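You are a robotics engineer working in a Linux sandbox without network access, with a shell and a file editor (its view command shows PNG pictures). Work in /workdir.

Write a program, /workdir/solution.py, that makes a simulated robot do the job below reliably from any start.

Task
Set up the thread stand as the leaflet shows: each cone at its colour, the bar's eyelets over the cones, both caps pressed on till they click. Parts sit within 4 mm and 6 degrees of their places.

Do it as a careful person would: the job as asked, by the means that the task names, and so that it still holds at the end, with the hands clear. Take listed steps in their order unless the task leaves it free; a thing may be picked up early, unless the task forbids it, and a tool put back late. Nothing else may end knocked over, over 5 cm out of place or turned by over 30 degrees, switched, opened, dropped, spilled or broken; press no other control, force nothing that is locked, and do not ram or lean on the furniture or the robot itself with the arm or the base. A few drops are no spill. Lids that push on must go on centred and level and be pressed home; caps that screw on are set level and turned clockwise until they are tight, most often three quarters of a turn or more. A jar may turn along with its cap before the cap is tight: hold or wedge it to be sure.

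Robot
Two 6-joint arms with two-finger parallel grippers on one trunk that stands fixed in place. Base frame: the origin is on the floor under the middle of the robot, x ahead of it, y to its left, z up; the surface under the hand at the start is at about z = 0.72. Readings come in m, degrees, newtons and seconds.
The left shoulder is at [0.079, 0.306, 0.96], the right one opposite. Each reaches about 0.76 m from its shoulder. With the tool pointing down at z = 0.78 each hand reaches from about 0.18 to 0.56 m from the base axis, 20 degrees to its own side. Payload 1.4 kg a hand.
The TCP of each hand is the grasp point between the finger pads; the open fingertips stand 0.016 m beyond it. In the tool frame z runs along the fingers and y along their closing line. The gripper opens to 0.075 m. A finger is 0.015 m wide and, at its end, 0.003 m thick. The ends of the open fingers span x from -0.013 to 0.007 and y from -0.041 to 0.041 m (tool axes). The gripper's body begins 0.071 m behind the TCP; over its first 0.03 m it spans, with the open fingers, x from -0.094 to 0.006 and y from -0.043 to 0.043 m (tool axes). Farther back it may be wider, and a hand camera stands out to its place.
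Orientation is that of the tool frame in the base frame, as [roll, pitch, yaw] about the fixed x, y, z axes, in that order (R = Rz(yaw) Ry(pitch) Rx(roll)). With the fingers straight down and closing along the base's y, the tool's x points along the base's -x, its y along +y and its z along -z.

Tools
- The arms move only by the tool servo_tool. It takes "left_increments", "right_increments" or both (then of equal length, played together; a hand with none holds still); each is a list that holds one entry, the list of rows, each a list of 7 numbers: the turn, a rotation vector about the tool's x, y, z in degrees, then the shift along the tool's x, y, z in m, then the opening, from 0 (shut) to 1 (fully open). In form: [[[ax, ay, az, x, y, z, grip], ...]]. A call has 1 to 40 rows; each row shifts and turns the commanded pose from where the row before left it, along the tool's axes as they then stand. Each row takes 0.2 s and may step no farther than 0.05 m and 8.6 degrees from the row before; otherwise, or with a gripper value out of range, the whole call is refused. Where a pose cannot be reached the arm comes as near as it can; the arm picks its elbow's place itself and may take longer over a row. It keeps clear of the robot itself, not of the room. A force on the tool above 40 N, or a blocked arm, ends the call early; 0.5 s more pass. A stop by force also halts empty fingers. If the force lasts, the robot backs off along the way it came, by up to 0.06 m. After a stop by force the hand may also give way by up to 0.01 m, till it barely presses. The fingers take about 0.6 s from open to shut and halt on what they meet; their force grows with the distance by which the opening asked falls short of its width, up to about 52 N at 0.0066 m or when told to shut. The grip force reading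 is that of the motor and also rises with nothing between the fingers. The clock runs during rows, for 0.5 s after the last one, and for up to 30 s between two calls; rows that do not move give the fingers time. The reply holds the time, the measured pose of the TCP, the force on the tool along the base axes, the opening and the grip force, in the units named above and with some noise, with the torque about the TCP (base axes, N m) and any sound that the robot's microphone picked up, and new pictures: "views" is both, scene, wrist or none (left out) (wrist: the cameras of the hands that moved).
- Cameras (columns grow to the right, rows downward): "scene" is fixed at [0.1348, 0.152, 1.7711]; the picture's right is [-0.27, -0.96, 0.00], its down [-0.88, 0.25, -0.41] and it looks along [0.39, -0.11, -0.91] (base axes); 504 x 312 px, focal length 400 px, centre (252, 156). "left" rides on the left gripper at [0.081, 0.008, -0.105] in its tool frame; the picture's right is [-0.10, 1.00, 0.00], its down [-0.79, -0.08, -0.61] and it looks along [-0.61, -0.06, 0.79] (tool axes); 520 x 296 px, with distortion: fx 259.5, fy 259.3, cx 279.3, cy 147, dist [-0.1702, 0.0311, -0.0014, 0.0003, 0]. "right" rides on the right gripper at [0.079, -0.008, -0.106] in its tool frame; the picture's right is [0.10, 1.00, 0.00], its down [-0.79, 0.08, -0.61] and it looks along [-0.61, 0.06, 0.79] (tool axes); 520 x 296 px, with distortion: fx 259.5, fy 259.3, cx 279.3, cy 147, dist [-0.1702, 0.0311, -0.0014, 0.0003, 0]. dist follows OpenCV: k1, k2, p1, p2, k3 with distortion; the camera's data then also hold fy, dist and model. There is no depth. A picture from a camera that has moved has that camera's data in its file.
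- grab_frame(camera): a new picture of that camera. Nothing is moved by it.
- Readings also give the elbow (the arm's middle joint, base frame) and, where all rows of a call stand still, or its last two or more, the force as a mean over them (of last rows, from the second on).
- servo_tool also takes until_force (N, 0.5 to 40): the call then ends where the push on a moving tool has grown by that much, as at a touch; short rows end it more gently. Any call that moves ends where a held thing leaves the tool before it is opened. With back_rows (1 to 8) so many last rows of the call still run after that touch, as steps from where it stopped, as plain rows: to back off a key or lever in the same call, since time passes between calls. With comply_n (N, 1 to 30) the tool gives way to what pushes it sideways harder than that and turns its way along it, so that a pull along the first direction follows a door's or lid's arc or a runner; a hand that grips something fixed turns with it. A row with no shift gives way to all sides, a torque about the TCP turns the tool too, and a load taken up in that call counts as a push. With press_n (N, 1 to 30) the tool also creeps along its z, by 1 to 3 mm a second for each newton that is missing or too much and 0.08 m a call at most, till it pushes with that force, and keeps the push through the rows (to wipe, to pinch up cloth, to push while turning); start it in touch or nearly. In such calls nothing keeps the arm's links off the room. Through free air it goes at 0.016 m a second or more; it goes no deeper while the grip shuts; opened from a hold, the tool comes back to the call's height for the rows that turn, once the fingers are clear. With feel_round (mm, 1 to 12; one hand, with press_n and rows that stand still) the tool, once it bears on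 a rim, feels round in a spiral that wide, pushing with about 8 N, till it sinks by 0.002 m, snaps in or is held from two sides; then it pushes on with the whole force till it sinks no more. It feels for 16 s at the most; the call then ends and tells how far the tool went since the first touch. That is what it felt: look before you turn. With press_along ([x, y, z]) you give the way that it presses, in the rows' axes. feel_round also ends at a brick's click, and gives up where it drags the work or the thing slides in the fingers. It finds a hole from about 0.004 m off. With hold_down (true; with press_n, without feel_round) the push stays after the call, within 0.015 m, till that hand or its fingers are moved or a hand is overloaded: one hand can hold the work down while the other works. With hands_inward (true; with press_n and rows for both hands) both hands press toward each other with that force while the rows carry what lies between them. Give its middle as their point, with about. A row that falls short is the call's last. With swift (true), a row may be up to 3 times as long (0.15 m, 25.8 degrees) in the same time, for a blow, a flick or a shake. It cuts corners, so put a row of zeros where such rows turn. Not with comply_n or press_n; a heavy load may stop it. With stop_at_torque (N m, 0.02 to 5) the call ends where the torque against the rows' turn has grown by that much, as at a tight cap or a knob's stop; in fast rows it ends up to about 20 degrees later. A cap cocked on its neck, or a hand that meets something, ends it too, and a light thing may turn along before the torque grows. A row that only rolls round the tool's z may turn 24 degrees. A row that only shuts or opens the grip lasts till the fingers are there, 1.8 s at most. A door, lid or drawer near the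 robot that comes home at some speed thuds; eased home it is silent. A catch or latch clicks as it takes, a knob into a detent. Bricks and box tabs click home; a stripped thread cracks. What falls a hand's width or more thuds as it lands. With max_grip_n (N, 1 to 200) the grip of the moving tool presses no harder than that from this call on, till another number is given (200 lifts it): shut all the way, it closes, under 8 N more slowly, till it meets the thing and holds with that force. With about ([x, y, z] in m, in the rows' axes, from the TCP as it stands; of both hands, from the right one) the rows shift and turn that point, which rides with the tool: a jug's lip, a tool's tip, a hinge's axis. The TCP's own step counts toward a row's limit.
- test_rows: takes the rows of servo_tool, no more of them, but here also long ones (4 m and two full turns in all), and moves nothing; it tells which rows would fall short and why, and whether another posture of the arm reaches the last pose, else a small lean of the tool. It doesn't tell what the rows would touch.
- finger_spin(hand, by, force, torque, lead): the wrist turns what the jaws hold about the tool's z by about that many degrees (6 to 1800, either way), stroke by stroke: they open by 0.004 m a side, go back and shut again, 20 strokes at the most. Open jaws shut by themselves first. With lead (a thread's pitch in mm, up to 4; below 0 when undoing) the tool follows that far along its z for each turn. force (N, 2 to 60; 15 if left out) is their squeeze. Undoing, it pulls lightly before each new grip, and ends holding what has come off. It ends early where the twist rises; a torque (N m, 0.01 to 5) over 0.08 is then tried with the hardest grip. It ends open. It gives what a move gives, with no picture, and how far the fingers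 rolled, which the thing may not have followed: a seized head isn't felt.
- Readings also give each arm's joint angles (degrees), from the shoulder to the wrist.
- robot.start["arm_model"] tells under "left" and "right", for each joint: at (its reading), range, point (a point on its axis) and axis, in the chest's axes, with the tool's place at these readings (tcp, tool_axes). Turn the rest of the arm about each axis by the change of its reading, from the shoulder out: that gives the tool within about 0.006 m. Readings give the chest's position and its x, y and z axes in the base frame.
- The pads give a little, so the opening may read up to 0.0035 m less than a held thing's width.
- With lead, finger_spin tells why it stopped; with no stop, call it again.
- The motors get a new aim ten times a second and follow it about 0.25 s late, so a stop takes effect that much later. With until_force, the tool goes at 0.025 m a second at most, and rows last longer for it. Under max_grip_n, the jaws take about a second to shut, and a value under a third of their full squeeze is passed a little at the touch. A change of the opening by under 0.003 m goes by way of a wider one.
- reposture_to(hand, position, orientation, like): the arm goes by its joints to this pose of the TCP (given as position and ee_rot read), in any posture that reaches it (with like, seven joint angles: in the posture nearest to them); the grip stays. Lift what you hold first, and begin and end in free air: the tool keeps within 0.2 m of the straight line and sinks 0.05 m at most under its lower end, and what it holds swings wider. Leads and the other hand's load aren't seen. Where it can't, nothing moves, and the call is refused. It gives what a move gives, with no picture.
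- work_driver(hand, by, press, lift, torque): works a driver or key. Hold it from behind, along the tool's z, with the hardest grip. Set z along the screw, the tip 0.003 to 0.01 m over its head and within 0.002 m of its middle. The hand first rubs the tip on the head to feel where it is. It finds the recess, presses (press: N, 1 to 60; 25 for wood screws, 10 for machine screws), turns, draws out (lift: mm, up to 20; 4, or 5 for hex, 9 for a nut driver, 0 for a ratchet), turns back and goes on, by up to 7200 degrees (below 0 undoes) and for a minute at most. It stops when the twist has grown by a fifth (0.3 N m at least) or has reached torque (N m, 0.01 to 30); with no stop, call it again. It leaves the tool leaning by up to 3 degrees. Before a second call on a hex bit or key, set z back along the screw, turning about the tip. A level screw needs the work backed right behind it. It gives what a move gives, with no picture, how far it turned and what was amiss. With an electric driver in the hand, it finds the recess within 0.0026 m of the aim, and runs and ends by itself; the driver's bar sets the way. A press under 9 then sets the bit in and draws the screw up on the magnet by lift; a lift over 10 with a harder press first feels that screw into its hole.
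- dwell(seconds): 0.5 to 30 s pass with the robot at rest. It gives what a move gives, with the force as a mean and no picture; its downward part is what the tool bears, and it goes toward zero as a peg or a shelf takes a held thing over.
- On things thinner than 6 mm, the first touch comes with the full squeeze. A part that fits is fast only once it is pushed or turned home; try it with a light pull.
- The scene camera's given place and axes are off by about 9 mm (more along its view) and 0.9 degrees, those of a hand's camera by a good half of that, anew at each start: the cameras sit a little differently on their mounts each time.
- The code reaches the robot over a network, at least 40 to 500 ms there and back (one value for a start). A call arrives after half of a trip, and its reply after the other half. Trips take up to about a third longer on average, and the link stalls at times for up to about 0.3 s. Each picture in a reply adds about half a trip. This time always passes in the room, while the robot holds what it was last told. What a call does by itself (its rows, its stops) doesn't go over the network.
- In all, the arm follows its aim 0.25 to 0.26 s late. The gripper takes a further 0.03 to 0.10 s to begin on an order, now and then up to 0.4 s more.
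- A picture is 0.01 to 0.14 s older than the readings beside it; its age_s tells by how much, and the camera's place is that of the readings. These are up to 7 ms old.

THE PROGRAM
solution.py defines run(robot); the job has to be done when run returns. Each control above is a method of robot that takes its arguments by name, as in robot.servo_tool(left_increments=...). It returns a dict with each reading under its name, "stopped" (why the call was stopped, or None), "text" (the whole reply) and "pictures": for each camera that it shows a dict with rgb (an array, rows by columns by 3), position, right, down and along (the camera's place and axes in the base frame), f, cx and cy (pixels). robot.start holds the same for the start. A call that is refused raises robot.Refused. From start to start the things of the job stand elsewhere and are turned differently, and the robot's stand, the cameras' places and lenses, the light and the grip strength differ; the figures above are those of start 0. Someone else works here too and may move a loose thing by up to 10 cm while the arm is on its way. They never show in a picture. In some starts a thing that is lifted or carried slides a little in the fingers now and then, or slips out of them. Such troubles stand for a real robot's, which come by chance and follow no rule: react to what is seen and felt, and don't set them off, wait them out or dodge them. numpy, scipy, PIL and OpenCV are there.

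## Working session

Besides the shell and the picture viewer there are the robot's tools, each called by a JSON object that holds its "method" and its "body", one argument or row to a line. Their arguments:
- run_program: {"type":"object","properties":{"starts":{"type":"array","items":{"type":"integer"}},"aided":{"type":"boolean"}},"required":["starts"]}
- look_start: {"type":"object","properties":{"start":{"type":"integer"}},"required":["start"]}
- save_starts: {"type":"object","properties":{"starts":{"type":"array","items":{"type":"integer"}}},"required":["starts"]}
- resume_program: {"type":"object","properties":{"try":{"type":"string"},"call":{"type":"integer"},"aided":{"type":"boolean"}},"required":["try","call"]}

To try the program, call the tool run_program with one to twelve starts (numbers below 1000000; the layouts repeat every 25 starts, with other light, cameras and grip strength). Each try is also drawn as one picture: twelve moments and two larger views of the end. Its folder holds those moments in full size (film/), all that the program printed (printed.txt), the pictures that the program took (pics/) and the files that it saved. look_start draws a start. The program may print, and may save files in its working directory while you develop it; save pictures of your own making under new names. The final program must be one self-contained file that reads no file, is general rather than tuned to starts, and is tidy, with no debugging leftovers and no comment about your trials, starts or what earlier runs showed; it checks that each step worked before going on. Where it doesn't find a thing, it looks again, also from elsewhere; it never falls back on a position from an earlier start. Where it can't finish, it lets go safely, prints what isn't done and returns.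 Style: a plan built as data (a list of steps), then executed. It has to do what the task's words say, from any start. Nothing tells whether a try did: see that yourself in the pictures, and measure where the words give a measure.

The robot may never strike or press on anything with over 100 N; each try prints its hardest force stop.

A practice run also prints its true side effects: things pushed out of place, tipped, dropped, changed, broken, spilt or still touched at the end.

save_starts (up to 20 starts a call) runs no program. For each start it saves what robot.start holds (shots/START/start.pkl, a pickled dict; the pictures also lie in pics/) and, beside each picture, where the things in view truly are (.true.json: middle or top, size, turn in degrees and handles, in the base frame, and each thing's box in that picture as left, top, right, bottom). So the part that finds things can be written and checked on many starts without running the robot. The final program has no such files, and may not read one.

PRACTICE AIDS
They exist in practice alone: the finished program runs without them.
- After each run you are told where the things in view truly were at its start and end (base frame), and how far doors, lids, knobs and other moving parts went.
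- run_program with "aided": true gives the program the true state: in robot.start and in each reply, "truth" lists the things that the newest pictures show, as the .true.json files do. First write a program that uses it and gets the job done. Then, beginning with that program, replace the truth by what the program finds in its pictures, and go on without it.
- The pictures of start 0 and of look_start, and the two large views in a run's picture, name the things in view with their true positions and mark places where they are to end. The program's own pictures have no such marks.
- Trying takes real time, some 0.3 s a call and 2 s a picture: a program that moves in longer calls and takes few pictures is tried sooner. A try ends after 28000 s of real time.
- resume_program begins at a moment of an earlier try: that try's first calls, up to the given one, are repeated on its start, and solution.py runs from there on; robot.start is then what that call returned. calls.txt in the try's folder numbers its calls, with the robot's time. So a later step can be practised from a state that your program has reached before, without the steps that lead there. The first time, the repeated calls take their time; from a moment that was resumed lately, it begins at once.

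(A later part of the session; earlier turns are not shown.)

```bash
cd /workdir; cat src/h_job.py
```

```text
# ---------------------------------------------------------------- the job

# A step brings a part to its seat. Heights in mm, over what carries the part: of the seat, and of the tip or rim
# that the part has to pass. It is aimed to within so many mm.
Step = namedtuple('Step', 'part index height tip within')

PLAN = [
    [Step('pad', i, PLATE, SPINDLE_TOP, 1.8) for i in range(4)],
    [Step('holder', i, PLATE + PAD, SPINDLE_TOP, 1.5) for i in range(4)],
    [Step('cone', i, PLATE + PAD, SPINDLE_TOP, 3.0) for i in (3, 2, 1, 0)],
    [Step('mast', i, PLATE, SOCKET_TOP, 1.0) for i in (0, 1)],
    [Step('bar', 0, SHOULDER, MAST_TOP, 1.8)],
    [Step('cap', i, SHOULDER + BAR, MAST_TOP, 1.4) for i in (0, 1)],
]

# Where the hands go to look round: x, y, z, azimuth and tilt.
VIEWS = {
    'right': [(0.36, -0.13, 0.97, 30, 0), (0.40, -0.04, 0.93, 25, 5), (0.46, -0.30, 0.92, 0, 10),
              (0.33, -0.33, 0.94, -25, 0), (0.33, -0.29, 0.97, 0, -5)],
    'left': [(0.36, 0.15, 0.99, -25, 0), (0.42, 0.15, 0.98, 25, 25), (0.42, 0.30, 0.99, 5, 20),
             (0.30, 0.33, 0.98, 20, 5), (0.31, 0.29, 1.02, 0, 0)],
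}
MORE_VIEWS = {
    'right': [(0.52, -0.36, 0.90, -12, 25), (0.52, -0.28, 0.90, 8, 25), (0.40, -0.37, 0.90, 12, 0),
              (0.27, -0.2, 0.92, 0, -10), (0.30, -0.02, 0.95, 15, -10)],
    'left': [(0.48, 0.33, 0.98, -10, 20), (0.27, 0.2, 0.98, 0, -10), (0.38, 0.36, 0.98, -20, 0)],
}
HOVER = 5 * MM
PRESSES = (8, 12, 16, 20, 25)
ASIDES = [np.zeros(3)] * 3 + [(1 + 0.25 * i) * MM * turn(Z, 2.4 * i)[:3, X] for i in range(7)]
SLIDES = ((2.5, 4), (7, 12), (16, 30))
MOST_MOVES = 24


class Stuck(Exception):
    """The job can't be finished."""


def view_pose(view):
    return shift(view[:3]) @ pointing(view[3] * DEG, view[4] * DEG)


def entry(step):
    return (step.tip - step.height) * MM


def play_in_hand(grip, mm, degrees):
    """A doubt about a part's pose, given along and about the grip's own level axes."""
    carry = adjoint(shift(np.array(grip.point) * MM) @ turn(Z, (grip.azimuth or 0) * DEG))
    return carry @ spread(mm, degrees * np.array([1, 1, grip.azimuth is not None])) @ carry.T


def gripping(arm, grip):
    return max(grip.width - 7, 0.15 * grip.width) < arm.opening / MM < grip.width + 5


class Job:
    def __init__(self, robot):
        self.scene = Scene(robot.start)
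        self.mover = Mover(robot, self.scene)
        self.seated = {}
        self.sought = set()
        self.origin = None
        self.trim = np.zeros(3)

    def say(self, *words):
        pass

    def checkpoint(self):
        pass

    # -------- looking round

    def park(self, arm):
        if norm(place_of(arm.pose) - place_of(arm.rest[6])) > 0.08:
            self.mover.travel(arm, arm.rest[6], snap=False)

    def tour(self, views, enough=lambda: False, hunt=()):
        for arm in self.scene.arms:
            for view in views[arm.side]:
                if enough():
                    return
                with contextlib.suppress(Mishap):
                    self.park(self.scene.other(arm))
                    self.mover.travel(arm, view_pose(view), WIDEST)
                    self.mover.look(arm, hunt=hunt)
                    self.say('view', view, self.scene.lacking())

    def survey(self):
        self.tour(VIEWS, hunt=WANTED)
        self.tour(MORE_VIEWS, lambda: not self.scene.lacking(), WANTED)
        if self.scene.base is None:
            raise Stuck('the stand is not in sight')

    def look_at(self, points, side, distance, **interests):
        """Looks at the points from about so far, and from about so many degrees aside of the nearer arm."""
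        for arm in sorted(self.scene.arms, key=lambda arm: norm(place_of(arm.root) - points.mean(0))):
            facing = bearing(points.mean(0) - place_of(arm.root)) + side * DEG
            with contextlib.suppress(Mishap):
                self.park(self.scene.other(arm))
                pose = viewpoint(self.scene, arm, points, lambda azimuth, dip, away: np.cos(dip - 55 * DEG)
                                 * (1.5 + np.cos(azimuth - facing)) / (abs(away - distance) + 0.25))
                if pose is not None:
                    self.mover.travel(arm, pose, WIDEST)
                    self.say('look at', points.mean(0), arm.side, side, place_of(arm.camera.pose))
                    return self.mover.look(arm, **interests)
        return {}

    def seek(self, kind):
        """Looks for a missing part: round the place where it was last, then everywhere."""
        scene, lead = self.scene, self.scene.leads.pop(kind, None)

        def found():
            for thing in scene.loose(kind):
                if thing in scene.things and thing.sightings < 2 and kind in scene.astray:
                    self.study(thing)
            return kind not in scene.lacking()

        self.say('seek', kind, lead)
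        for side, distance in ((0, 0.3), (60, 0.25), (-60, 0.25)) if lead is not None else ():
            if not found():
                self.look_at(circle((*lead[:2], TABLE + 0.02), 0.05), side, distance)
        for views in (VIEWS, MORE_VIEWS):
            self.tour(views, found)
        self.say('found', found(), [(t.middle, lean(t.pose) / DEG, t.sightings) for t in scene.loose(kind)])
        scene.leads.pop(kind, None)

    def study(self, thing):
        """Finds a part anew from close by, which tells better how it lies, and looks from another side too."""
        points = apply(thing.pose, thing.shape.probes[0][1])
        self.scene.remove(thing)
        for side in (-30, 40):
            self.look_at(points, side, 0.15 + thing.shape.size)
        for other in self.scene.loose(thing.kind):
            other.sightings += norm(other.middle - thing.middle) < 0.03

    # -------- seats

    def kind_for(self, step):
        return self.scene.label_cones()[step.index] if step.part == 'cone' else step.part

    def carrier(self, step):
        """The thing that the part rides on, and the part's pose on it."""
        masts = [self.seated.get(('mast', i)) for i in range(2)]
        if step.part == 'cap':
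            return masts[step.index], shift(step.height * MM * UP)
        if step.part == 'bar':
            a, b = (apply(inverse(self.scene.base.pose) @ mast.pose, step.tip * MM * UP) for mast in masts)
            return self.scene.base, shift((a + b) / 2 - entry(step) * UP) @ turn(Z, bearing(a - b) - np.pi / 2)
        x, y = (SOCKET_X, SOCKETS[step.index]) if step.part == 'mast' else (0, SPINDLES[step.index])
        return self.scene.base, shift(np.array([x, y, step.height]) * MM)

    def seat(self, step):
        carrier, local = self.carrier(step)
        return carrier.pose @ local

    def offsets(self, step, thing):
        """Where the part's openings are, from the tips that they have to meet."""
        holes = np.array([(0, y, 0) for y in (SOCKETS if step.part == 'bar' else (0,))]) * MM
        return apply(thing.pose, holes) - apply(self.seat(step), holes + entry(step) * UP)

    def sits(self, step, thing):
        off = self.offsets(step, thing) + entry(step) * UP
        return norm(off, axis=1).max() < 3.5 * MM and lean(thing.pose) < 5 * DEG

    def tool_for(self, arm, step, offset):
        """The tool's pose that holds the part upright, at this offset from the tips."""
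        seat, thing = self.seat(step), arm.held
        goal = shift(apply(seat, entry(step) * UP) + offset)
        return goal @ turn(Z, heading(seat if step.part == 'bar' else thing.pose)) @ inverse(thing.local)

    # -------- taking and leaving

    def sight(self, arm, thing):
        """Looks at a part that is about to be taken; it may have been moved meanwhile."""
        shifts = [on_table(thing.shape, thing.pose, mm) for mm in (4, 12)]
        verdict = self.mover.look(arm, focus=thing, shifts=shifts).get(thing)
        if verdict is False:
            self.scene.lose(thing)
            self.mover.look(arm)
        if thing not in self.scene.things:
            raise Mishap(f'the {thing.kind} is not where it was')

    def reach_for(self, move):
        """Brings the open fingers round the part."""
        arm, thing, grip = move.arm, move.thing, move.grip
        self.park(self.scene.other(arm))
        over = backed_off(thing.pose @ move.hold)
        top = apply(thing.pose, thing.shape.hull)[:, 2].max()
        higher = raised(over, np.clip(top + 0.035 - place_of(over)[2], 0, 0.03))
        self.mover.travel(arm, higher if arm.joints_for(higher)[1] > 0 and thing.kind != 'mast' else over, gape(grip))
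        self.sight(arm, thing)
        trim = np.zeros(3)
        for attempt in range(6):
            goal = shift(trim) @ thing.pose @ move.hold
            way = [backed_off(goal, 0.015), goal] if attempt else [goal]
            q, room = arm.joints_for(blended(arm.pose, thing.pose @ move.hold, np.linspace(0.2, 1, 5)))
            if room.min() < -6 * DEG or self.scene.clearance(arm, q, gape(grip), [thing]).min() < -4 * MM:
                raise Mishap(f'the way to the {thing.kind} is not free')
            self.mover.glide(arm, *way, free=thing.kind != 'pad', snap=True)
            self.sight(arm, thing)
            off = place_of(arm.pose) - place_of(thing.pose @ move.hold)
            self.say('grasp off', off / MM, 'strain %.1f' % (norm(arm.strain) / DEG))
            level = -grip.leeway[0] < off[2] / MM < grip.leeway[1] + 0.2 * attempt
            if level and norm(off[:2]) < (2.8 + 0.3 * attempt) * MM:
                return
            if norm(arm.strain) > 1.5 * DEG:
                break
            trim = np.clip(trim - 0.6 * off, -8 * MM, 8 * MM)
        if norm(off) > 6 * MM:
            raise Mishap(f'the fingers did not get round the {thing.kind}')

    def pick(self, move):
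        arm, thing, grip, belief = move.arm, move.thing, move.grip, self.scene.belief
        belief.spin(thing, heading(inverse(thing.pose) @ move.pick))
        thing.tries += 1
        self.scene.letdowns.append(thing.pose @ move.hold)
        self.reach_for(move)
        self.mover.set_grip(arm, 0, max_grip_n=grip.force)
        self.say('opening', arm.opening / MM)
        if not gripping(arm, grip):
            belief.loosen(thing, on_table(thing.shape, thing.pose, 4))
            raise Mishap(f'the fingers missed the {thing.kind}')
        self.origin = thing.pose
        self.centre(arm, thing, grip)
        belief.attach(thing, arm)
        belief.loosen(thing, play_in_hand(grip, 0.3, 0.6))
        arm.held, arm.hold = thing, grip

    def centre(self, arm, thing, grip):
        """The closing fingers have drawn the part to their middle."""
        belief = self.scene.belief
        point = np.array(grip.point) * MM
        turns = np.array([2, 0.3, 2]) if lies(thing.pose) or grip.azimuth is not None else np.array([1, 0.3, 2])
        belief.loosen(thing, play_in_hand(grip, np.array([0.6, 3, 0.1]), turns))
        local = inverse(arm.pose) @ thing.pose
        across = local[1, :3]
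        slope = np.r_[across, np.cross(point, across)]
        centred = shift((0, -apply(local, point)[1], 0)) @ local
        belief.absorb(arm, thing, centred, np.outer(slope, slope) / (0.5 * MM) ** 2)

    def lift(self, arm):
        height = lift_height(self.scene, arm.held)
        if height:
            self.mover.glide(arm, raised(arm.pose, height))
        if not gripping(arm, arm.hold):
            raise Mishap(f'the {arm.held.kind} has slipped')

    def check_hold(self, arm):
        """Looks at the part in the hand, which may have slid or dropped out."""
        thing = arm.held
        slight, *slides = [play_in_hand(arm.hold, mm * np.array([0.8, 0.1, 1]), degrees * np.array([0.2, 1, 0.2]))
                           for mm, degrees in ((0.15, 0.2), *SLIDES)]
        self.scene.belief.loosen(thing, slight)
        before = thing.local
        verdict = self.mover.look(arm, focus=thing, shifts=slides).get(thing)
        self.say('held', verdict, to_twist(inverse(before) @ thing.local) * UNITS)
        if verdict is False or not gripping(arm, arm.hold):
            raise Mishap(f'the {thing.kind} has slipped')

    def withdraw(self, arm):
        """Opens the fingers a little, at a second try if the first is stopped, and draws them back."""
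        opening = arm.opening + 0.012
        try:
            self.mover.set_grip(arm, opening)
        except Mishap:
            self.mover.set_grip(arm, opening)
        self.mover.glide(arm, backed_off(arm.pose, 0.035), snap=True)

    def let_go(self, arm, parent):
        self.scene.belief.attach(arm.held, parent)
        arm.held = None
        self.withdraw(arm)

    def lower(self, arm, goal):
        """Takes the held part down to a pose, or as far as it goes."""
        thing = arm.held
        for _ in range(3):
            before = thing.middle[2]
            self.mover.glide(arm, goal @ inverse(thing.local))
            left = thing.middle[2] - apply(goal, thing.shape.middle)[2]
            self.say('lower', (place_of(thing.pose) - place_of(goal)) / MM)
            if left < 3 * MM or before - thing.middle[2] < 0.5 * MM:
                return

    def put_down(self, arm, spot, check=True):
        """Sets the held part down."""
        thing = arm.held
        self.lift(arm)
        self.mover.travel(arm, raised(spot, 0.04 if thing.kind == 'mast' else 0.025) @ inverse(thing.local))
        if check:
            self.check_hold(arm)
        self.lower(arm, raised(spot, -MM))
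        self.let_go(arm, None)
        pose = shift((thing.middle - apply(spot, thing.shape.middle)) * (1, 1, 0)) @ spot
        self.scene.belief.reset(thing, None, pose, on_table(thing.shape, pose, 2.5))
        thing.tries = 0
        self.sight(arm, thing)

    def rake(self, arm, thing, azimuth, dip, length):
        """Lays the held bar's last wire behind the thing and draws it nearer."""
        def tool(height, back=0):
            hook = hooking(arm.hold, thing, azimuth, dip)
            return raised(drawn(hook, azimuth, back), height) @ inverse(arm.held.local)

        over = apply(thing.pose, thing.shape.hull)[:, Z].max() - TABLE + 0.02
        self.lift(arm)
        self.mover.travel(arm, tool(over + 0.01, length))
        self.check_hold(arm)
        self.mover.glide(arm, tool(over), free=True, snap=True)
        self.check_hold(arm)
        self.say('hook', to_twist(inverse(tool(over)) @ arm.pose) * UNITS)
        for back in (0, length):
            self.mover.glide(arm, tool(-5 * MM, back), pace=4 * MM)
            self.say('hook', to_twist(inverse(tool(0, back)) @ arm.pose) * UNITS)
        self.mover.glide(arm, tool(over + 0.01, length - HOOK_GAP))
        pose = drawn(thing.pose, azimuth, length - 1.5 * HOOK_GAP)
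        self.scene.belief.reset(thing, None, pose, on_table(thing.shape, pose, 6))
        thing.tries = 0

    # -------- fitting a part

    def post_watch(self, arm, step):
        """Sends the other hand to where its camera sees the held part's lower end from the side."""
        other, mouth = self.scene.other(arm), apply(self.seat(step), entry(step) * UP)
        points = np.concatenate([circle(mouth + height * UP, 0.015) for height in (-0.012, 0.002)])
        facing = heading(arm.held.pose)
        pose = viewpoint(self.scene, other, points, lambda azimuth, dip, away:
                         (0.3 + np.abs(np.sin(azimuth - facing))) * np.sqrt(np.cos(dip)) / (away + 0.1))
        if pose is not None:
            with contextlib.suppress(Mishap):
                self.mover.travel(other, pose, WIDEST)
                self.say('watch', place_of(pose), norm(place_of(other.camera.pose) - mouth), self.offsets(step, arm.held)[0] / MM)
                self.mover.look(other)
                self.say('watched', self.offsets(step, arm.held)[0] / MM)
                return other
        return None

    def aim(self, arm, step, aside, watch):
        """Holds the part just over the tips, and aside of them as told."""
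        for attempt in range(5):
            goal = self.tool_for(arm, step, aside + self.trim + HOVER * UP)
            low = self.offsets(step, arm.held)[:, 2].min() < HOVER + 6 * MM
            self.mover.glide(arm, *[raised(goal, 10 * MM)] * int(low), goal, pace=4 * MM, free=True)
            if watch:
                self.mover.look(watch)
            off = self.offsets(step, arm.held) - aside - HOVER * UP
            self.trim = np.clip(self.trim - 0.5 * off.mean(0), -8 * MM, 8 * MM)
            self.say('aim', off[0] / MM, '%.1f deg' % (lean(arm.held.pose) / DEG))
            if norm(off[:, :2], axis=1).max() < (step.within + 0.2 * attempt) * MM and off[:, 2].max() < 4 * MM:
                return

    def engage(self, arm, step, aside):
        """Goes down over the tips, and pushes more where they have begun to enter. True if the part has gone on."""
        depth = reach = min(10 * MM, entry(step))
        for push in range(3):
            self.mover.glide(arm, self.tool_for(arm, step, aside + self.trim - depth * UP), pace=2.5 * MM, snap=True)
            self.check_hold(arm)
            off = self.offsets(step, arm.held)
            sunk, beside = -off[:, 2].max(), norm(off[:, :2], axis=1).max()
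            self.say('engage', off[0] / MM)
            if self.mover.clicked or sunk > 0.55 * reach:
                return self.mover.clicked or beside < 7 * MM
            if sunk > 2 * MM and beside < 3.5 * MM:
                depth += 4 * MM
            elif push or beside > 5 * MM:
                break
        return False

    def press(self, arm, forces, home):
        """Presses the held part down, harder each time, till it is home."""
        if not home():
            for force in forces:
                self.mover.bear(arm, place_of(arm.held.pose), force)
                self.say('press', force, place_of(arm.held.pose) / MM, self.mover.reply[arm.side + '_wrist_force'])
                if home():
                    break
            self.mover.bear(arm, place_of(arm.held.pose), 0)

    def thread_on(self, arm, step):
        """Carries the held part over its seat, and takes it down onto it."""
        thing, watch = arm.held, None
        self.lift(arm)
        (cost,), (put,) = rate_seat(self.scene, arm, arm.hold, inverse(thing.local)[None], self.seat(step), entry(step))
        if not np.isfinite(cost):
            raise Mishap(f'the {thing.kind} lies badly in the hand')
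        self.mover.travel(arm, raised(put, entry(step) + 0.018) @ inverse(thing.local))
        self.check_hold(arm)
        self.trim = np.zeros(3)
        for attempt, aside in enumerate(ASIDES):
            if attempt == 2:
                watch = self.post_watch(arm, step)
            self.aim(arm, step, aside, watch)
            if self.engage(arm, step, aside):
                break
        else:
            raise Mishap(f'the {thing.kind} does not go on')
        if not self.mover.clicked:
            self.lower(arm, self.tool_for(arm, step, -(entry(step) + MM) * UP) @ thing.local)

        def over_seat():
            return self.offsets(step, thing)[:, 2].max() + entry(step)

        if step.part == 'cap':
            self.press(arm, PRESSES, lambda: self.mover.clicked)
        else:
            self.press(arm, PRESSES[:2], lambda: over_seat() < 7 * MM)
        if not self.mover.clicked and (step.part == 'cap' or over_seat() > 12 * MM):
            raise Mishap(f'the {thing.kind} does not go home')

    def fit(self, arm, step):
        """Seats the held part, lets go and looks whether it sits."""
        thing, scene = arm.held, self.scene
        carrier, local = self.carrier(step)
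        scene.nooks[thing.kind] = [(carrier, local)]
        for tries_left in (2, 1, 0):
            try:
                self.thread_on(arm, step)
                break
            except Mishap as mishap:
                self.say('mishap in fit:', mishap)
                if self.mover.clicked:
                    break
                if not tries_left or not gripping(arm, arm.hold):
                    raise
                print(f'Trying again ({step.part}): {mishap}.')
        self.let_go(arm, carrier)
        local = local if step.part == 'bar' else local @ turn(Z, heading(thing.local))
        doubt = spread(np.array([0.5, 0.5, 2]), np.array([0.7, 0.7, 0.3 * (step.part == 'bar')]))
        scene.belief.reset(thing, carrier, local, doubt)
        if self.mover.clicked:
            self.accept(step, thing)
        interests = dict(focus=thing, shifts=[spread(np.array([1, 1, 10]), np.array([2, 2, 0]))])
        verdict = self.mover.look(arm, **interests).get(thing)
        for side in (40, -40):
            if not verdict and thing in scene.loose():
                verdict = self.look_at(apply(thing.pose, thing.shape.probes[0][1]), side, 0.2, **interests).get(thing)
        self.say('seated', verdict, to_twist(inverse(local) @ thing.local) * UNITS)

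    def accept(self, step, thing):
        thing.seat, self.seated[step.part, step.index] = step, thing
        self.scene.nooks.pop(thing.kind, None)
        self.mover.clicked = False

    # -------- the plan

    def free_hands(self):
        """After a mishap: a part that is still held goes back to where it was, and the hands open and draw back."""
        for arm in self.scene.arms:
            with contextlib.suppress(Mishap):
                if arm.held is not None and gripping(arm, arm.hold):
                    self.put_down(arm, self.origin, check=False)
            if arm.held is not None:
                self.scene.astray.add(arm.held.kind)
                self.scene.lose(arm.held)
                arm.held = None
            with contextlib.suppress(Mishap):
                if arm.grip == 0:
                    self.withdraw(arm)
                    self.mover.look(arm)

    def open_steps(self, stage):
        """The steps of the stage that aren't done; a cap is done only by its click."""
        for step in stage:
            for thing in self.scene.loose(self.kind_for(step)):
                if (step.part, step.index) not in self.seated and step.part != 'cap' and self.sits(step, thing):
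                    self.accept(step, thing)
        return [step for step in stage if (step.part, step.index) not in self.seated]

    def choose_among(self, steps, parts):
        """The first step for which there is a fair move with one of the parts, else the one with the cheapest."""
        options = [(NO_MOVE, steps[0])]
        for effort, step in itertools.product(range(3), steps):
            things = [thing for thing in parts if thing.kind == self.kind_for(step)]
            if things:
                options.append((best_move(self.scene, things, self.seat(step), entry(step), effort), step))
                if options[-1][0].cost < FAIR_COST + effort:
                    break
        return min(options, key=lambda option: option[0].cost)

    def choose(self, steps):
        """The next move and its step. Parts that have dropped onto the stand go first, and far caps before the bar."""
        scene = self.scene
        move, step = self.choose_among(steps, list(filter(scene.on_plate, scene.loose())))
        if move is NO_MOVE:
            move, step = self.choose_among(steps, scene.loose())
        kinds = ['cap'] if step.part == 'bar' else [self.kind_for(other) for other in steps if move.cost > FAIR_COST]
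        raking = best_rake(scene, [thing for thing in scene.loose() if thing.kind in kinds and too_far(scene, thing)])
        return move if raking is NO_MOVE else raking, step

    def advance(self, steps):
        """Makes one move toward one of the steps, or looks for a part that is missing."""
        scene = self.scene
        missed = [kind for kind in scene.lacking() if kind in scene.leads]
        if missed:
            return self.seek(missed[0])
        move, step = self.choose(steps)
        if move is NO_MOVE:
            kind = self.kind_for(steps[0])
            if kind in self.sought:
                raise Stuck(f'no {kind} is in sight and in reach')
            self.sought.add(kind)
            scene.astray.add(kind)
            for thing in scene.loose(kind):
                scene.lose(thing)
            return self.seek(kind)
        self.say('==', step[:2], 'direct' if move.spot is None else ('relay', place_of(move.spot), lean(move.spot) / DEG), move.arm.side, move.grip.point, 'cost %.2f' % move.cost, 'tilt %.0f' % (np.arccos(-move.hold[2, 2]) / DEG), place_of(move.thing.pose), 'lean %.0f' % (lean(move.thing.pose) / DEG))
        self.pick(move)
        self.sought.clear()
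        self.mover.clicked = False
        if move.stroke:
            self.rake(move.arm, *move.stroke)
        if move.spot is None:
            self.fit(move.arm, step)
        else:
            self.put_down(move.arm, move.spot)
        scene.letdowns.pop()

    def do_stage(self, stage):
        for _ in range(MOST_MOVES):
            steps = self.open_steps(stage)
            if not steps:
                return
            self.checkpoint()
            try:
                self.advance(steps)
            except Mishap as mishap:
                self.say('MISHAP', mishap)
                print(f'Trying again ({stage[0].part}): {mishap}.')
                self.free_hands()
        if self.open_steps(stage):
            raise Stuck(f'the {stage[0].part} step failed again and again')

    def work(self):
        try:
            if self.scene.base is None:
                self.survey()
            for stage in PLAN:
                self.do_stage(stage)
        except Stuck as reason:
            undone = [f'{step.part} {step.index + 1}' for step in itertools.chain(*PLAN) if step[:2] not in self.seated]
            print(f'Stopped, as {reason}. Not done: {", ".join(undone)}.')
        for arm in self.scene.arms:
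            with contextlib.suppress(Mishap):
                self.park(arm)


UNITS = np.array([1e3] * 3 + [1 / DEG] * 3)


def run(robot):
    Job(robot).work()
```

```bash
cd /workdir; cat src/g_plan.py; cat src/f_move.py
```

```text
# ---------------------------------------------------------------- choosing how to hold a part

# In mm: the point of the part that is gripped, where that lies in the tool frame, the width there, and how much
# lower and higher the fingers may stand. A round part has no azimuth. A less sure grip has a cost. The open
# fingers have some width to spare.
Grip = namedtuple('Grip', 'point tool width leeway azimuth force cost spare', defaults=[20])
# A move takes a thing, whose frame is turned to the pose pick, either to its seat or to a spot on the table.
# On its way the bar may make a stroke: pointing to an azimuth and dipping, it draws another thing back by a length.
Move = namedtuple('Move', 'cost thing arm grip hold pick spot stroke', defaults=[None])
Stroke = namedtuple('Stroke', 'thing azimuth dip length')

FINGERTIP = (1, 0, 11)
GRIPS = {
    'pad': [Grip((0, 0, 7.8), FINGERTIP, 51, (3, 0.9), None, 30, 0)],
    'holder': [Grip((0, 0, 17), (0, 0, 9), 27, (3.5, 2.5), None, 30, 0),
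               Grip((0, 0, 23.5), (3, 0, 12), 25, (3.5, 1.5), None, 20, 0.6)],
    **{cone: [Grip((0, 0, 60), (-3, 0, 2), 40, (4, 4), None, 35, 0)] for cone in CONES},
    'mast': [Grip((0, 0, 148), (-2, 0, 4), 13.5, (4, 4), None, 200, 0),
             Grip((0, 0, 128), (-2, 0, 4), 13.5, (4, 4), None, 200, 0.05),
             Grip((0, 0, 145), FINGERTIP, 13.5, (3, 1.5), None, 200, 0.4)],
    'bar': [Grip((0, 0, 8.5), FINGERTIP, 22, (3, 1.5), azimuth, 200, 0) for azimuth in (90, -90)]
    + [Grip((-31, y, 7.6), FINGERTIP, 3, (3, 1), 0, 200, 0.5) for y in (-37.5, 37.5)],
    'cap': [Grip((0, 0, 10), FINGERTIP, 19, (1.5, 1.5), None, 200, 0),
            Grip((0, 0, 7), FINGERTIP, 19, (1.5, 1.5), None, 200, 0.3)],
}
# Grips for a part in a tight place; good only for moving it to a better one.
SNUG = {
    kind: [grip._replace(point=point, tool=FINGERTIP, width=width, cost=0.7, spare=10)
           for grip in GRIPS[kind][:2 if kind == 'bar' else 1] for point, width in places]
    for kind, places in {
        'pad': [((0, 0, 7.8), 51)],
        'holder': [((0, 0, 7), 27), ((0, 0, 15), 27), ((0, 0, 24), 25)],
        **dict.fromkeys(CONES, [((0, 0, 30), 47), ((0, 0, 50), 42), ((0, 0, 70), 38)]),
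        'mast': [((0, 0, z), 13.5) for z in (50, 80, 110)],
        'bar': [((0, y, 8.5), 22) for y in (-60, 0, 60)],
        'cap': [((0, 0, 8), 19)],
    }.items()
}
# Grips near an end of the bar, whose last wire then serves as a rake for a part that is out of reach.
RAKES = [grip._replace(point=(0, -88 * np.sign(grip.azimuth), 8.5)) for grip in GRIPS['bar'][:2]]
TILTS = np.r_[-175:45:5, 45:70:2.5, 70:181:5] * DEG
SPINS = np.add.outer((0, 180), (0, 8, -8, 16, -16, 28, -28, 42, -42, 60, -60, 80, -80)).ravel() * DEG
NO_MOVE = Move(np.inf, *[None] * 6)
BACK_OFF, HOOK_GAP, EASY_REACH = 0.05, 0.01, 0.65
FAIR_COST, RELAY_COST = 1.0, 0.4


def hold_for(grip, tilt):
    """The tool's pose in the part's frame."""
    facing = pointing((grip.azimuth or 0) * DEG, tilt)
    return shift(np.array(grip.point) * MM) @ facing @ shift(-np.array(grip.tool) * MM)


def backed_off(tool, distance=BACK_OFF):
    """The pose from which the fingers come in."""
    way = UP - tool[..., :3, 2]
    return shift(distance * way / (norm(way, axis=-1, keepdims=True) + 1e-9)) @ tool


def gape(grip):
    """How wide the fingers open to take a part."""
    return min(WIDEST, (grip.width + grip.spare) * MM)


@functools.cache
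def hold_costs(kind, grip):
    """The cost of the grip at each tilt; endless where the part would meet the hand."""
    balls = hand_balls(round(gape(grip), 3))
    gaps = [(SHAPES[kind].distance(apply(hold, balls[:, :3])) - balls[:, 3]).min() for hold in hold_for(grip, TILTS)]
    costs = grip.cost + 0.3 * np.minimum(np.abs(TILTS - (50 if kind == 'mast' else 25) * DEG), 2)
    return np.where(np.array(gaps) > MM, costs, np.inf)


def rate_holds(scene, arm, grip, holds, poses, rise, ignore, opening, wanted=True):
    """For each pose of a part and each wanted hold: what it costs to have the hand there, and the part's best turn."""
    poses = poses[:, None]
    if grip.azimuth is None:
        ahead = np.where(lies(poses)[..., None], -UP, (place_of(poses) - place_of(arm.root)) * (1, 1, 0))
        poses = poses @ turn(Z, bearing(np.einsum('...ji,...j->...i', poses[..., :3, :3], ahead)) + SPINS)
    tools, balls = poses[:, :, None] @ holds, hand_balls(round(opening, 3))
    askew = np.abs(tools[..., 2, 1])
    able = (tools[..., 2, 2] < 0.1) & (askew < 0.3) & wanted
    able[able] = (tools[able][:, 2, :3] @ balls[:, :3].T - balls[:, 3]).min(1) + tools[able][:, 2, 3] > TABLE - 2 * MM
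    tools = tools[able]
    q, room = arm.joints_for(np.stack([tools, raised(tools, rise / 2), raised(tools, rise), backed_off(tools)], 1))
    room, gap = room.min(1), np.zeros(len(tools))
    if (room > 0).any():
        gaps = scene.clearance(arm, q[room > 0].reshape(-1, 6), opening, ignore, alone=True)
        gap[room > 0] = gaps.reshape(-1, 4).min(1)
    across = np.maximum(-np.sign(arm.root[1, 3]) * q[:, 0, 0] - 35 * DEG, 0)
    cost = (np.maximum(1 - gap / 0.012, 0) + 0.4 * np.maximum(1 - room / (15 * DEG), 0) + 5 * across ** 2
            + 0.25 * norm(q[:, 0, 4:], axis=1) * (grip.azimuth is None) + 3 * askew[able] + (gap < 1.5 * MM))
    for letdown in scene.letdowns:
        cost += 0.7 * np.exp(-(((tools - letdown)[:, :3] / (0.5, 0.5, 0.5, 0.03)) ** 2).sum((1, 2)))
    costs = np.full(able.shape, np.inf)
    costs[able] = np.where(gap > 0.2 * MM, cost, np.inf)
    return costs.min(1), poses[np.arange(len(poses))[:, None], costs.argmin(1)]


def rate_seat(scene, arm, grip, holds, seat, entry, ignore=(), wanted=True):
    costs, poses = rate_holds(scene, arm, grip, holds, raised(seat, 8 * MM)[None], entry + 7 * MM, ignore,
                              (grip.width + 10) * MM, wanted)
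    return costs[0], raised(poses[0], -8 * MM)


def lift_height(scene, thing):
    """How far a part has to rise to be clear of the table and of what it stands on or in."""
    points = apply(thing.pose, thing.shape.hull)
    for height in (0, 0.03, 0.05):
        lifted = points + height * UP
        if lifted[:, 2].min() > TABLE + 0.02 and scene.distance(lifted, [thing]).min() > 0.012:
            return height
    return 0.08


def resting_places(scene, kind, ignore):
    """Some roomy places on the table where a part of this kind can be put down, in each of its stances."""
    shape, chosen, dice = SHAPES[kind], [], np.random.default_rng(2)
    spots = shift(scene.free_spots(0.03, 0.035, 0.02 + min(shape.size, 0.026), ignore))
    for stance in STANCES[kind]:
        if lean(stance) > 120 * DEG or (kind == 'mast' and not lies(stance)):
            continue
        yaws = np.arange(0, 360, 30 if kind in OBLONG or lies(stance) else 360) * DEG
        poses = (spots[:, None] @ turn(Z, yaws) @ stance).reshape(-1, 4, 4)
        hulls = apply(poses, shape.hull[::3])
        inside = apply(inverse(scene.base.pose), hulls)[..., :2]
        rim = np.minimum(inside - TABLE_TOP[0], TABLE_TOP[1] - inside).min((1, 2))
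        room = np.minimum(scene.distance(hulls, ignore).min(1), rim + (0.03 if kind in OBLONG else 0))
        poses, room, best = poses[room > 0.018], room[room > 0.018], set()
        awkward = np.abs([norm((place_of(poses) - place_of(arm.root))[:, :2], axis=1) - 0.38 for arm in scene.arms])
        for stretch in (*awkward, awkward.max(0)):
            order = np.argsort(-room + 0.4 * stretch + dice.uniform(0, 0.03, len(room)))
            best.update(order[:6 if len(yaws) == 1 else 22])
        chosen += list(poses[sorted(best)])
    return np.reshape(chosen, (-1, 4, 4))


def best_move(scene, things, seat, entry, effort):
    """The first move of the cheapest way that brings one of the things to the seat.

    With an effort of 1 the way may lead by the table, with one of 2 it may begin with a snug grip.
    """
    kind, gone = things[0].kind, things if len(things) == 1 else []
    spots = resting_places(scene, kind, gone) if effort else np.zeros((0, 4, 4))
    grips = GRIPS[kind] + SNUG[kind] * (effort > 1)
    ways = [(arm, grip, hold_for(grip, TILTS)) for arm in scene.arms for grip in grips]
    holding = np.array([hold_costs(kind, grip) for _, grip, _ in ways])
    seatable = np.isfinite(holding) & [(apply(holds, FINGER * MM)[..., 2].min(1) > -0.5 * MM) & (grip in GRIPS[kind])
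                                       for _, grip, holds in ways]
    to_seat = holding + [rate_seat(scene, *way, seat, entry, gone, wanted)[0] for way, wanted in zip(ways, seatable)]
    at_spots, turned = map(np.array, zip(*[rate_holds(scene, *way, spots, 0.03, gone, gape(way[1]), np.isfinite(costs))
                                           for way, costs in zip(ways, holding)]))
    onward = to_seat
    for _ in range(2):
        from_spots = (at_spots + onward[:, None]).min((0, 2)) + RELAY_COST
        by_spots = holding[:, None] + at_spots + from_spots[:, None]
        onward = np.minimum(to_seat, by_spots.min(1, initial=np.inf))
    best = NO_MOVE
    for thing, (i, (arm, grip, holds)) in itertools.product(things, enumerate(ways)):
        costs, picks = rate_taking(scene, arm, grip, thing, np.isfinite(onward[i]))
        costs = costs + onward[i] + 0.5 * (thing.sightings < 2) + thing.misses + 0.5 * thing.tries
        k = costs.argmin()
        if costs[k] < best.cost:
            spot = turned[i, by_spots[i, :, k].argmin(), k] if onward[i, k] < to_seat[i, k] else None
            best = Move(costs[k], thing, arm, grip, holds[k], picks[k], spot)
    return best


def rate_taking(scene, arm, grip, thing, wanted=True):
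    """For each tilt: what it costs to have the hand at the thing and to lift it, and the thing's best turn."""
    costs, picks = rate_holds(scene, arm, grip, hold_for(grip, TILTS), thing.pose[None], lift_height(scene, thing),
                              [thing], gape(grip), wanted)
    return costs[0], picks[0]


def too_far(scene, thing):
    """Whether the thing lies on the table at the edge of the arms' reach, with no fair way to take it."""
    if thing.parent or min(norm(thing.middle - place_of(arm.root)) for arm in scene.arms) < EASY_REACH:
        return False
    return all((rate_taking(scene, arm, grip, thing)[0] + hold_costs(thing.kind, grip)).min() > 1.2 * FAIR_COST
               for arm in scene.arms for grip in GRIPS[thing.kind])


def hooking(grip, thing, azimuth, dip):
    """The bar's pose with its far end on the table and its last wire a little behind the thing."""
    end, frame = np.sign(grip.azimuth), shift((*thing.middle[:2], TABLE)) @ turn(Z, azimuth)
    behind, beside = np.abs(apply(inverse(frame) @ thing.pose, thing.shape.hull)[:, :2]).max(0)
    pose = (shift((behind + HOOK_GAP, 0, 0)) @ turn(Y, dip) @ turn(Z, -end * np.pi / 2) @ turn(Y, -10 * DEG)
            @ shift((max(beside + 0.017, 0.038), -end * SPINDLES[0] * MM, 0)))
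    return frame @ raised(pose, -apply(pose, SHAPES['bar'].skin)[:, Z].min())


def drawn(pose, azimuth, length):
    return shift(np.multiply.outer(length, -turn(Z, azimuth)[:3, X])) @ pose


def rate_stroke(scene, bar, grip, thing, azimuth, dip):
    """What the room round the bar and the thing costs at the best length of a stroke, and that length."""
    lengths = np.arange(11) * 0.01
    swept = [apply(drawn(pose, azimuth, lengths), part.shape.hull)
             for part, pose in ((bar, hooking(grip, thing, azimuth, dip)), (thing, thing.pose))]
    gaps = scene.distance(np.concatenate(swept, 1), [bar, thing]).min(1)
    least = np.minimum.accumulate(gaps)
    costs = np.maximum(1 - least / 0.012, 0) + np.maximum(1 - gaps / 0.025, 0) - 15 * lengths
    costs[(least < 2 * MM) | (lengths < 0.035)] = np.inf
    return costs.min(), lengths[costs.argmin()]


def best_rake(scene, things):
    """The cheapest move in which the bar draws one of the things nearer."""
    best = NO_MOVE
    for thing, bar, arm, grip in itertools.product(things, scene.loose('bar'), scene.arms, RAKES):
        holds = hold_for(grip, TILTS)
        taking = hold_costs('bar', grip) + rate_taking(scene, arm, grip, bar)[0]
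        for swerve, dip in itertools.product(np.arange(-40, 41, 10) * DEG, (18 * DEG, 8 * DEG)):
            azimuth = bearing(thing.middle - place_of(arm.root)) + swerve
            cost, length = rate_stroke(scene, bar, grip, thing, azimuth, dip)
            ends = drawn(hooking(grip, thing, azimuth, dip), azimuth, np.array([0, length]))
            costs = taking + cost + 0.7 * swerve ** 2
            costs += rate_holds(scene, arm, grip, holds, ends, 0.05, [bar], gape(grip), np.isfinite(costs))[0].sum(0)
            k = costs.argmin()
            if costs[k] < best.cost:
                best = Move(costs[k], bar, arm, grip, holds[k], bar.pose, bar.pose, Stroke(thing, azimuth, dip, length))
    return best


def viewpoint(scene, arm, points, worth):
    """The pose from which the arm's camera sees the points best; worth rates a view's azimuth, dip and distance."""
    target = points.mean(0)
    swerve, dip, distance = (a.ravel() for a in np.meshgrid(
        np.arange(-90, 91, 10) * DEG, np.arange(15, 86, 10) * DEG, (0.18, 0.22, 0.27, 0.33, 0.4, 0.48)))
    azimuth = bearing(target - place_of(arm.root)) + swerve
    eyes = target - distance[:, None] * pointing(azimuth, np.pi / 2 - dip)[:, :3, 2]
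    tools = shift(eyes) @ pointing(azimuth, 70 * DEG - dip) @ shift(-place_of(arm.camera.local))
    q, room = arm.joints_for(tools)
    values = worth(azimuth, dip, distance) * (1 - 0.1 * np.abs(swerve)) * (room > 6 * DEG)
    best, best_value = None, 0
    for i in np.argsort(-values):
        if values[i] <= best_value:
            break
        if scene.clearance(arm, q[i:i + 1], WIDEST)[0] > 0.017:
            value = values[i] * scene.in_sight(arm, eyes[i], points).mean()
            if value > best_value:
                best, best_value = tools[i], value
    return best

# ---------------------------------------------------------------- moving

STIFFNESS = np.array([80.0, 80, 80, 10, 10, 10])
WIDEST = 0.075
WEIGHTS = {**dict.fromkeys(CONES, 0.55), 'mast': 0.5, 'bar': 0.5}


class Mishap(Exception):
    """A step didn't go as planned."""


def eased(count):
    return (1 - np.cos(np.arange(1, count + 1) * np.pi / count)) / 2


def blended(a, b, shares):
    """Poses on the straight way from a to b."""
    return a @ from_twist(np.outer(shares, to_twist(inverse(a) @ b)))


def torques_for(q, point, force):
    """The joint torques for an upward force at a point of the tool frame."""
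    frames = forward(q)
    push = force * frames[6, 2, :3]
    return jacobian(frames).T @ np.r_[push, np.cross(point, push)]


def sag(arm, q):
    """How far the weight of the held part bends the joints."""
    if arm.held is None:
        return 0
    return torques_for(q, apply(arm.held.local, arm.held.shape.middle), WEIGHTS.get(arm.held.kind, 0)) / STIFFNESS


def trailing(arm):
    """How far the joints trail their command, beyond their sag."""
    return arm.command - arm.q - sag(arm, arm.q)


class Mover:
    """Moves the arms by their joints, leading each joint by what its friction holds back."""

    def __init__(self, robot, scene):
        self.robot, self.scene = robot, scene
        self.reply = robot.start
        self.unseen = None
        self.clicked = False

    def call(self, control, **arguments):
        self.unseen = None
        try:
            self.reply = control(**arguments)
        except self.robot.Refused as refusal:
            raise Mishap(str(refusal)) from refusal
        self.clicked |= any(sound in str(self.reply.get('heard')) for sound in ('snap', 'click'))
        return self.reply['stopped'] or ('a place is out of reach' if 'out of reach' in self.reply['text'] else None)

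    def play(self, arm, commands, snap=False, **options):
        """Sends the joints through these commands, with a picture at the end if asked."""
        path = [arm.command]
        for command in commands:
            step = to_twist(inverse(forward(path[-1])[6]) @ forward(command)[6])
            count = int(max(norm(step[:3]) / 0.045, norm(step[3:]) / (7.5 * DEG))) + 1
            path += list(np.linspace(path[-1], command, count + 1)[1:])
        poses = forward(np.array(path))[:, 6]
        steps = [to_twist(step) for step in inverse(poses[:-1]) @ poses[1:]]
        rows = [[*map(float, step[3:] / DEG), *map(float, step[:3]), float(arm.grip)] for step in steps]
        for first in range(0, len(rows), 40):
            options[arm.side + '_increments'] = [rows[first:first + 40]]
            options['views'] = 'wrist' if snap and first + 40 >= len(rows) else 'none'
            sent, stopped = path[first + 1:first + 41], self.call(self.robot.servo_tool, **options)
            arm.follow(self.reply, [] if stopped else sent)
            if stopped:
                arm.command, arm.adrift = arm.q.copy(), True
                raise Mishap(stopped)
            arm.command = sent[-1]
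        self.unseen = arm if snap else None

    def anchor(self, arm):
        """Makes the pose that the arm has its commanded one, which isn't told at the start or after a stop."""
        if arm.adrift:
            self.play(arm, [arm.command])
            position, orientation, like = (self.reply[f'{arm.side}_{name}']
                                           for name in ('position', 'ee_rot', 'joint angles'))
            with contextlib.suppress(Mishap):
                self.call(self.robot.reposture_to, hand=arm.side, position=position, orientation=orientation, like=like)
                arm.command, arm.adrift = arm.q.copy(), False
                arm.follow(self.reply)

    def look(self, arm, **interests):
        """Takes in the picture that the last move ended with, or else a new one."""
        if self.unseen is not arm:
            self.play(arm, [arm.command], snap=True)
        self.unseen = None
        return self.scene.see(arm, self.reply['pictures'][arm.side], **interests)

    def set_grip(self, arm, opening, **options):
        arm.grip = float(np.clip(opening / WIDEST, 0, 1))
        self.play(arm, [arm.command] * 2, **options)

    def trace(self, arm, path, free, snap):
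        """Follows a path of joint readings that begins where the arm is; in free air it learns the joints' lag."""
        lead, slack, last, commands = np.clip(trailing(arm), *(1.5 * arm.lead)), arm.slack, arm.q, []
        for q in path:
            lead = np.where(q > last, np.minimum(lead + 30 * (q - last), np.maximum(lead, arm.lead[1])),
                            np.maximum(lead + 30 * (q - last), np.minimum(lead, arm.lead[0])))
            slack, last = np.clip(slack + (q - last) / (0.04 * DEG), -1, 1), q
            commands.append(q + lead + sag(arm, q) + (slack - arm.slack) * PLAY)
        last_stretch = path[-1] - np.array([arm.q] + list(path))[-12:]
        self.play(arm, commands + commands[-1:] * (8 if path[-1][2] < STRETCHED else 1), snap)
        if free and not arm.adrift:
            for side, way in enumerate((-1, 1)):
                steady = (np.diff(way * last_stretch, axis=0) < 1e-6).all(0) & (way * last_stretch[0] > 2 * DEG)
                arm.lead[side] += 0.15 * steady * np.clip(trailing(arm) - arm.lead[side], -DEG, DEG)

    def glide(self, arm, *goals, pace=6 * MM, free=False, snap=False):
        """Takes the fingers along straight lines through the goals."""
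        poses, here = [], arm.pose
        for goal in goals:
            step = to_twist(inverse(here) @ goal)
            count = int(max(norm(step[:3]) / pace, norm(step[3:]) / (pace * 4))) + 3
            poses, here = poses + list(blended(here, goal, eased(count))), goal
        path, room = arm.joints_for(np.array(poses), arm.slack)
        if room.min() < -9 * DEG:
            raise Mishap('a place is out of reach')
        self.trace(arm, path, free, snap)

    def bear(self, arm, point, force, rows=5):
        """Presses straight down at a point with so many newtons; 0 takes the push off again."""
        torques = torques_for(arm.q, apply(inverse(arm.pose), point), -1)
        command = arm.q + force * torques / STIFFNESS + FRICTION * np.tanh(20 * torques) * (force > 0)
        self.play(arm, list(np.linspace(arm.command, command, rows + 1)[1:]) + [command])

    def route(self, arm, goal, opening, ignore=()):
        """Joint readings to pass through on a way to the goal that keeps clear of everything."""
        load = None if arm.held is None else apply(arm.held.local, arm.held.shape.hull)
        ends = np.array([arm.q, goal])
        poses = arm.true_frames(ends)[:, 6]
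        end_gaps = self.scene.clearance(arm, ends, opening, ignore, load)
        vias = []
        for end, pose in zip(ends, poses):
            inward = (place_of(arm.root) - place_of(pose)) * (1, 1, 0)
            moves = [up * UP + back * inward / norm(inward)
                     for up in (0, 0.03, 0.06, 0.1, 0.15) for back in (0, 0.05, 0.1, 0.17)]
            q, room = arm.joints_for(shift(moves[1:]) @ pose)
            vias.append([tuple(end)] + [tuple(via) for via in q[room > 0]])

        @functools.cache
        def tip(q):
            return place_of(arm.true_frames(np.array(q))[6])

        @functools.cache
        def spare(a, b):
            q = np.linspace(a, b, int(max(norm(tip(a) - tip(b)) / 0.012, np.abs(np.subtract(a, b)).max() / 0.08)) + 2)
            away = norm(place_of(arm.true_frames(q)[:, 6:]) - place_of(poses), axis=2)
            need = np.minimum((end_gaps - MM + 0.25 * away).min(1), 0.016)
            return (self.scene.clearance(arm, q, opening, ignore, load) - need).min()

        ways = [(tuple(arm.q), a, b, tuple(goal)) for a in vias[0] for b in vias[1]]
        ways.sort(key=lambda way: sum(norm(tip(a) - tip(b)) + 0.02 for a, b in zip(way, way[1:]) if a != b))
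        for allowance in (0, 5 * MM, 10 * MM):
            for way in ways:
                if all(spare(way[i], way[i + 1]) > -allowance for i in (0, 2, 1)):
                    return [np.array(b) for a, b in zip(way, way[1:]) if a != b]
        raise Mishap('there is no free way')

    def travel(self, arm, goal, opening=None, ignore=(), snap=True):
        """Goes to a pose round whatever is in the way."""
        self.anchor(arm)
        q, room = arm.joints_for(goal, arm.slack)
        if room < -6 * DEG:
            raise Mishap('a place is out of reach')
        if self.scene.base is None:
            way = [q]
        else:
            way = self.route(arm, q, max(arm.opening, opening or 0), ignore)
        if opening is not None:
            arm.grip = opening / WIDEST
        path = [arm.q]
        for via in way:
            step = to_twist(inverse(forward(path[-1])[6]) @ forward(via)[6])
            count = int(max(norm(step[:3]) / 0.028, norm(step[3:]) / (4.7 * DEG))) + 3
            path += list(path[-1] + np.outer(eased(count), via - path[-1])) + [via]
        self.trace(arm, path[1:] or path, True, snap)
```

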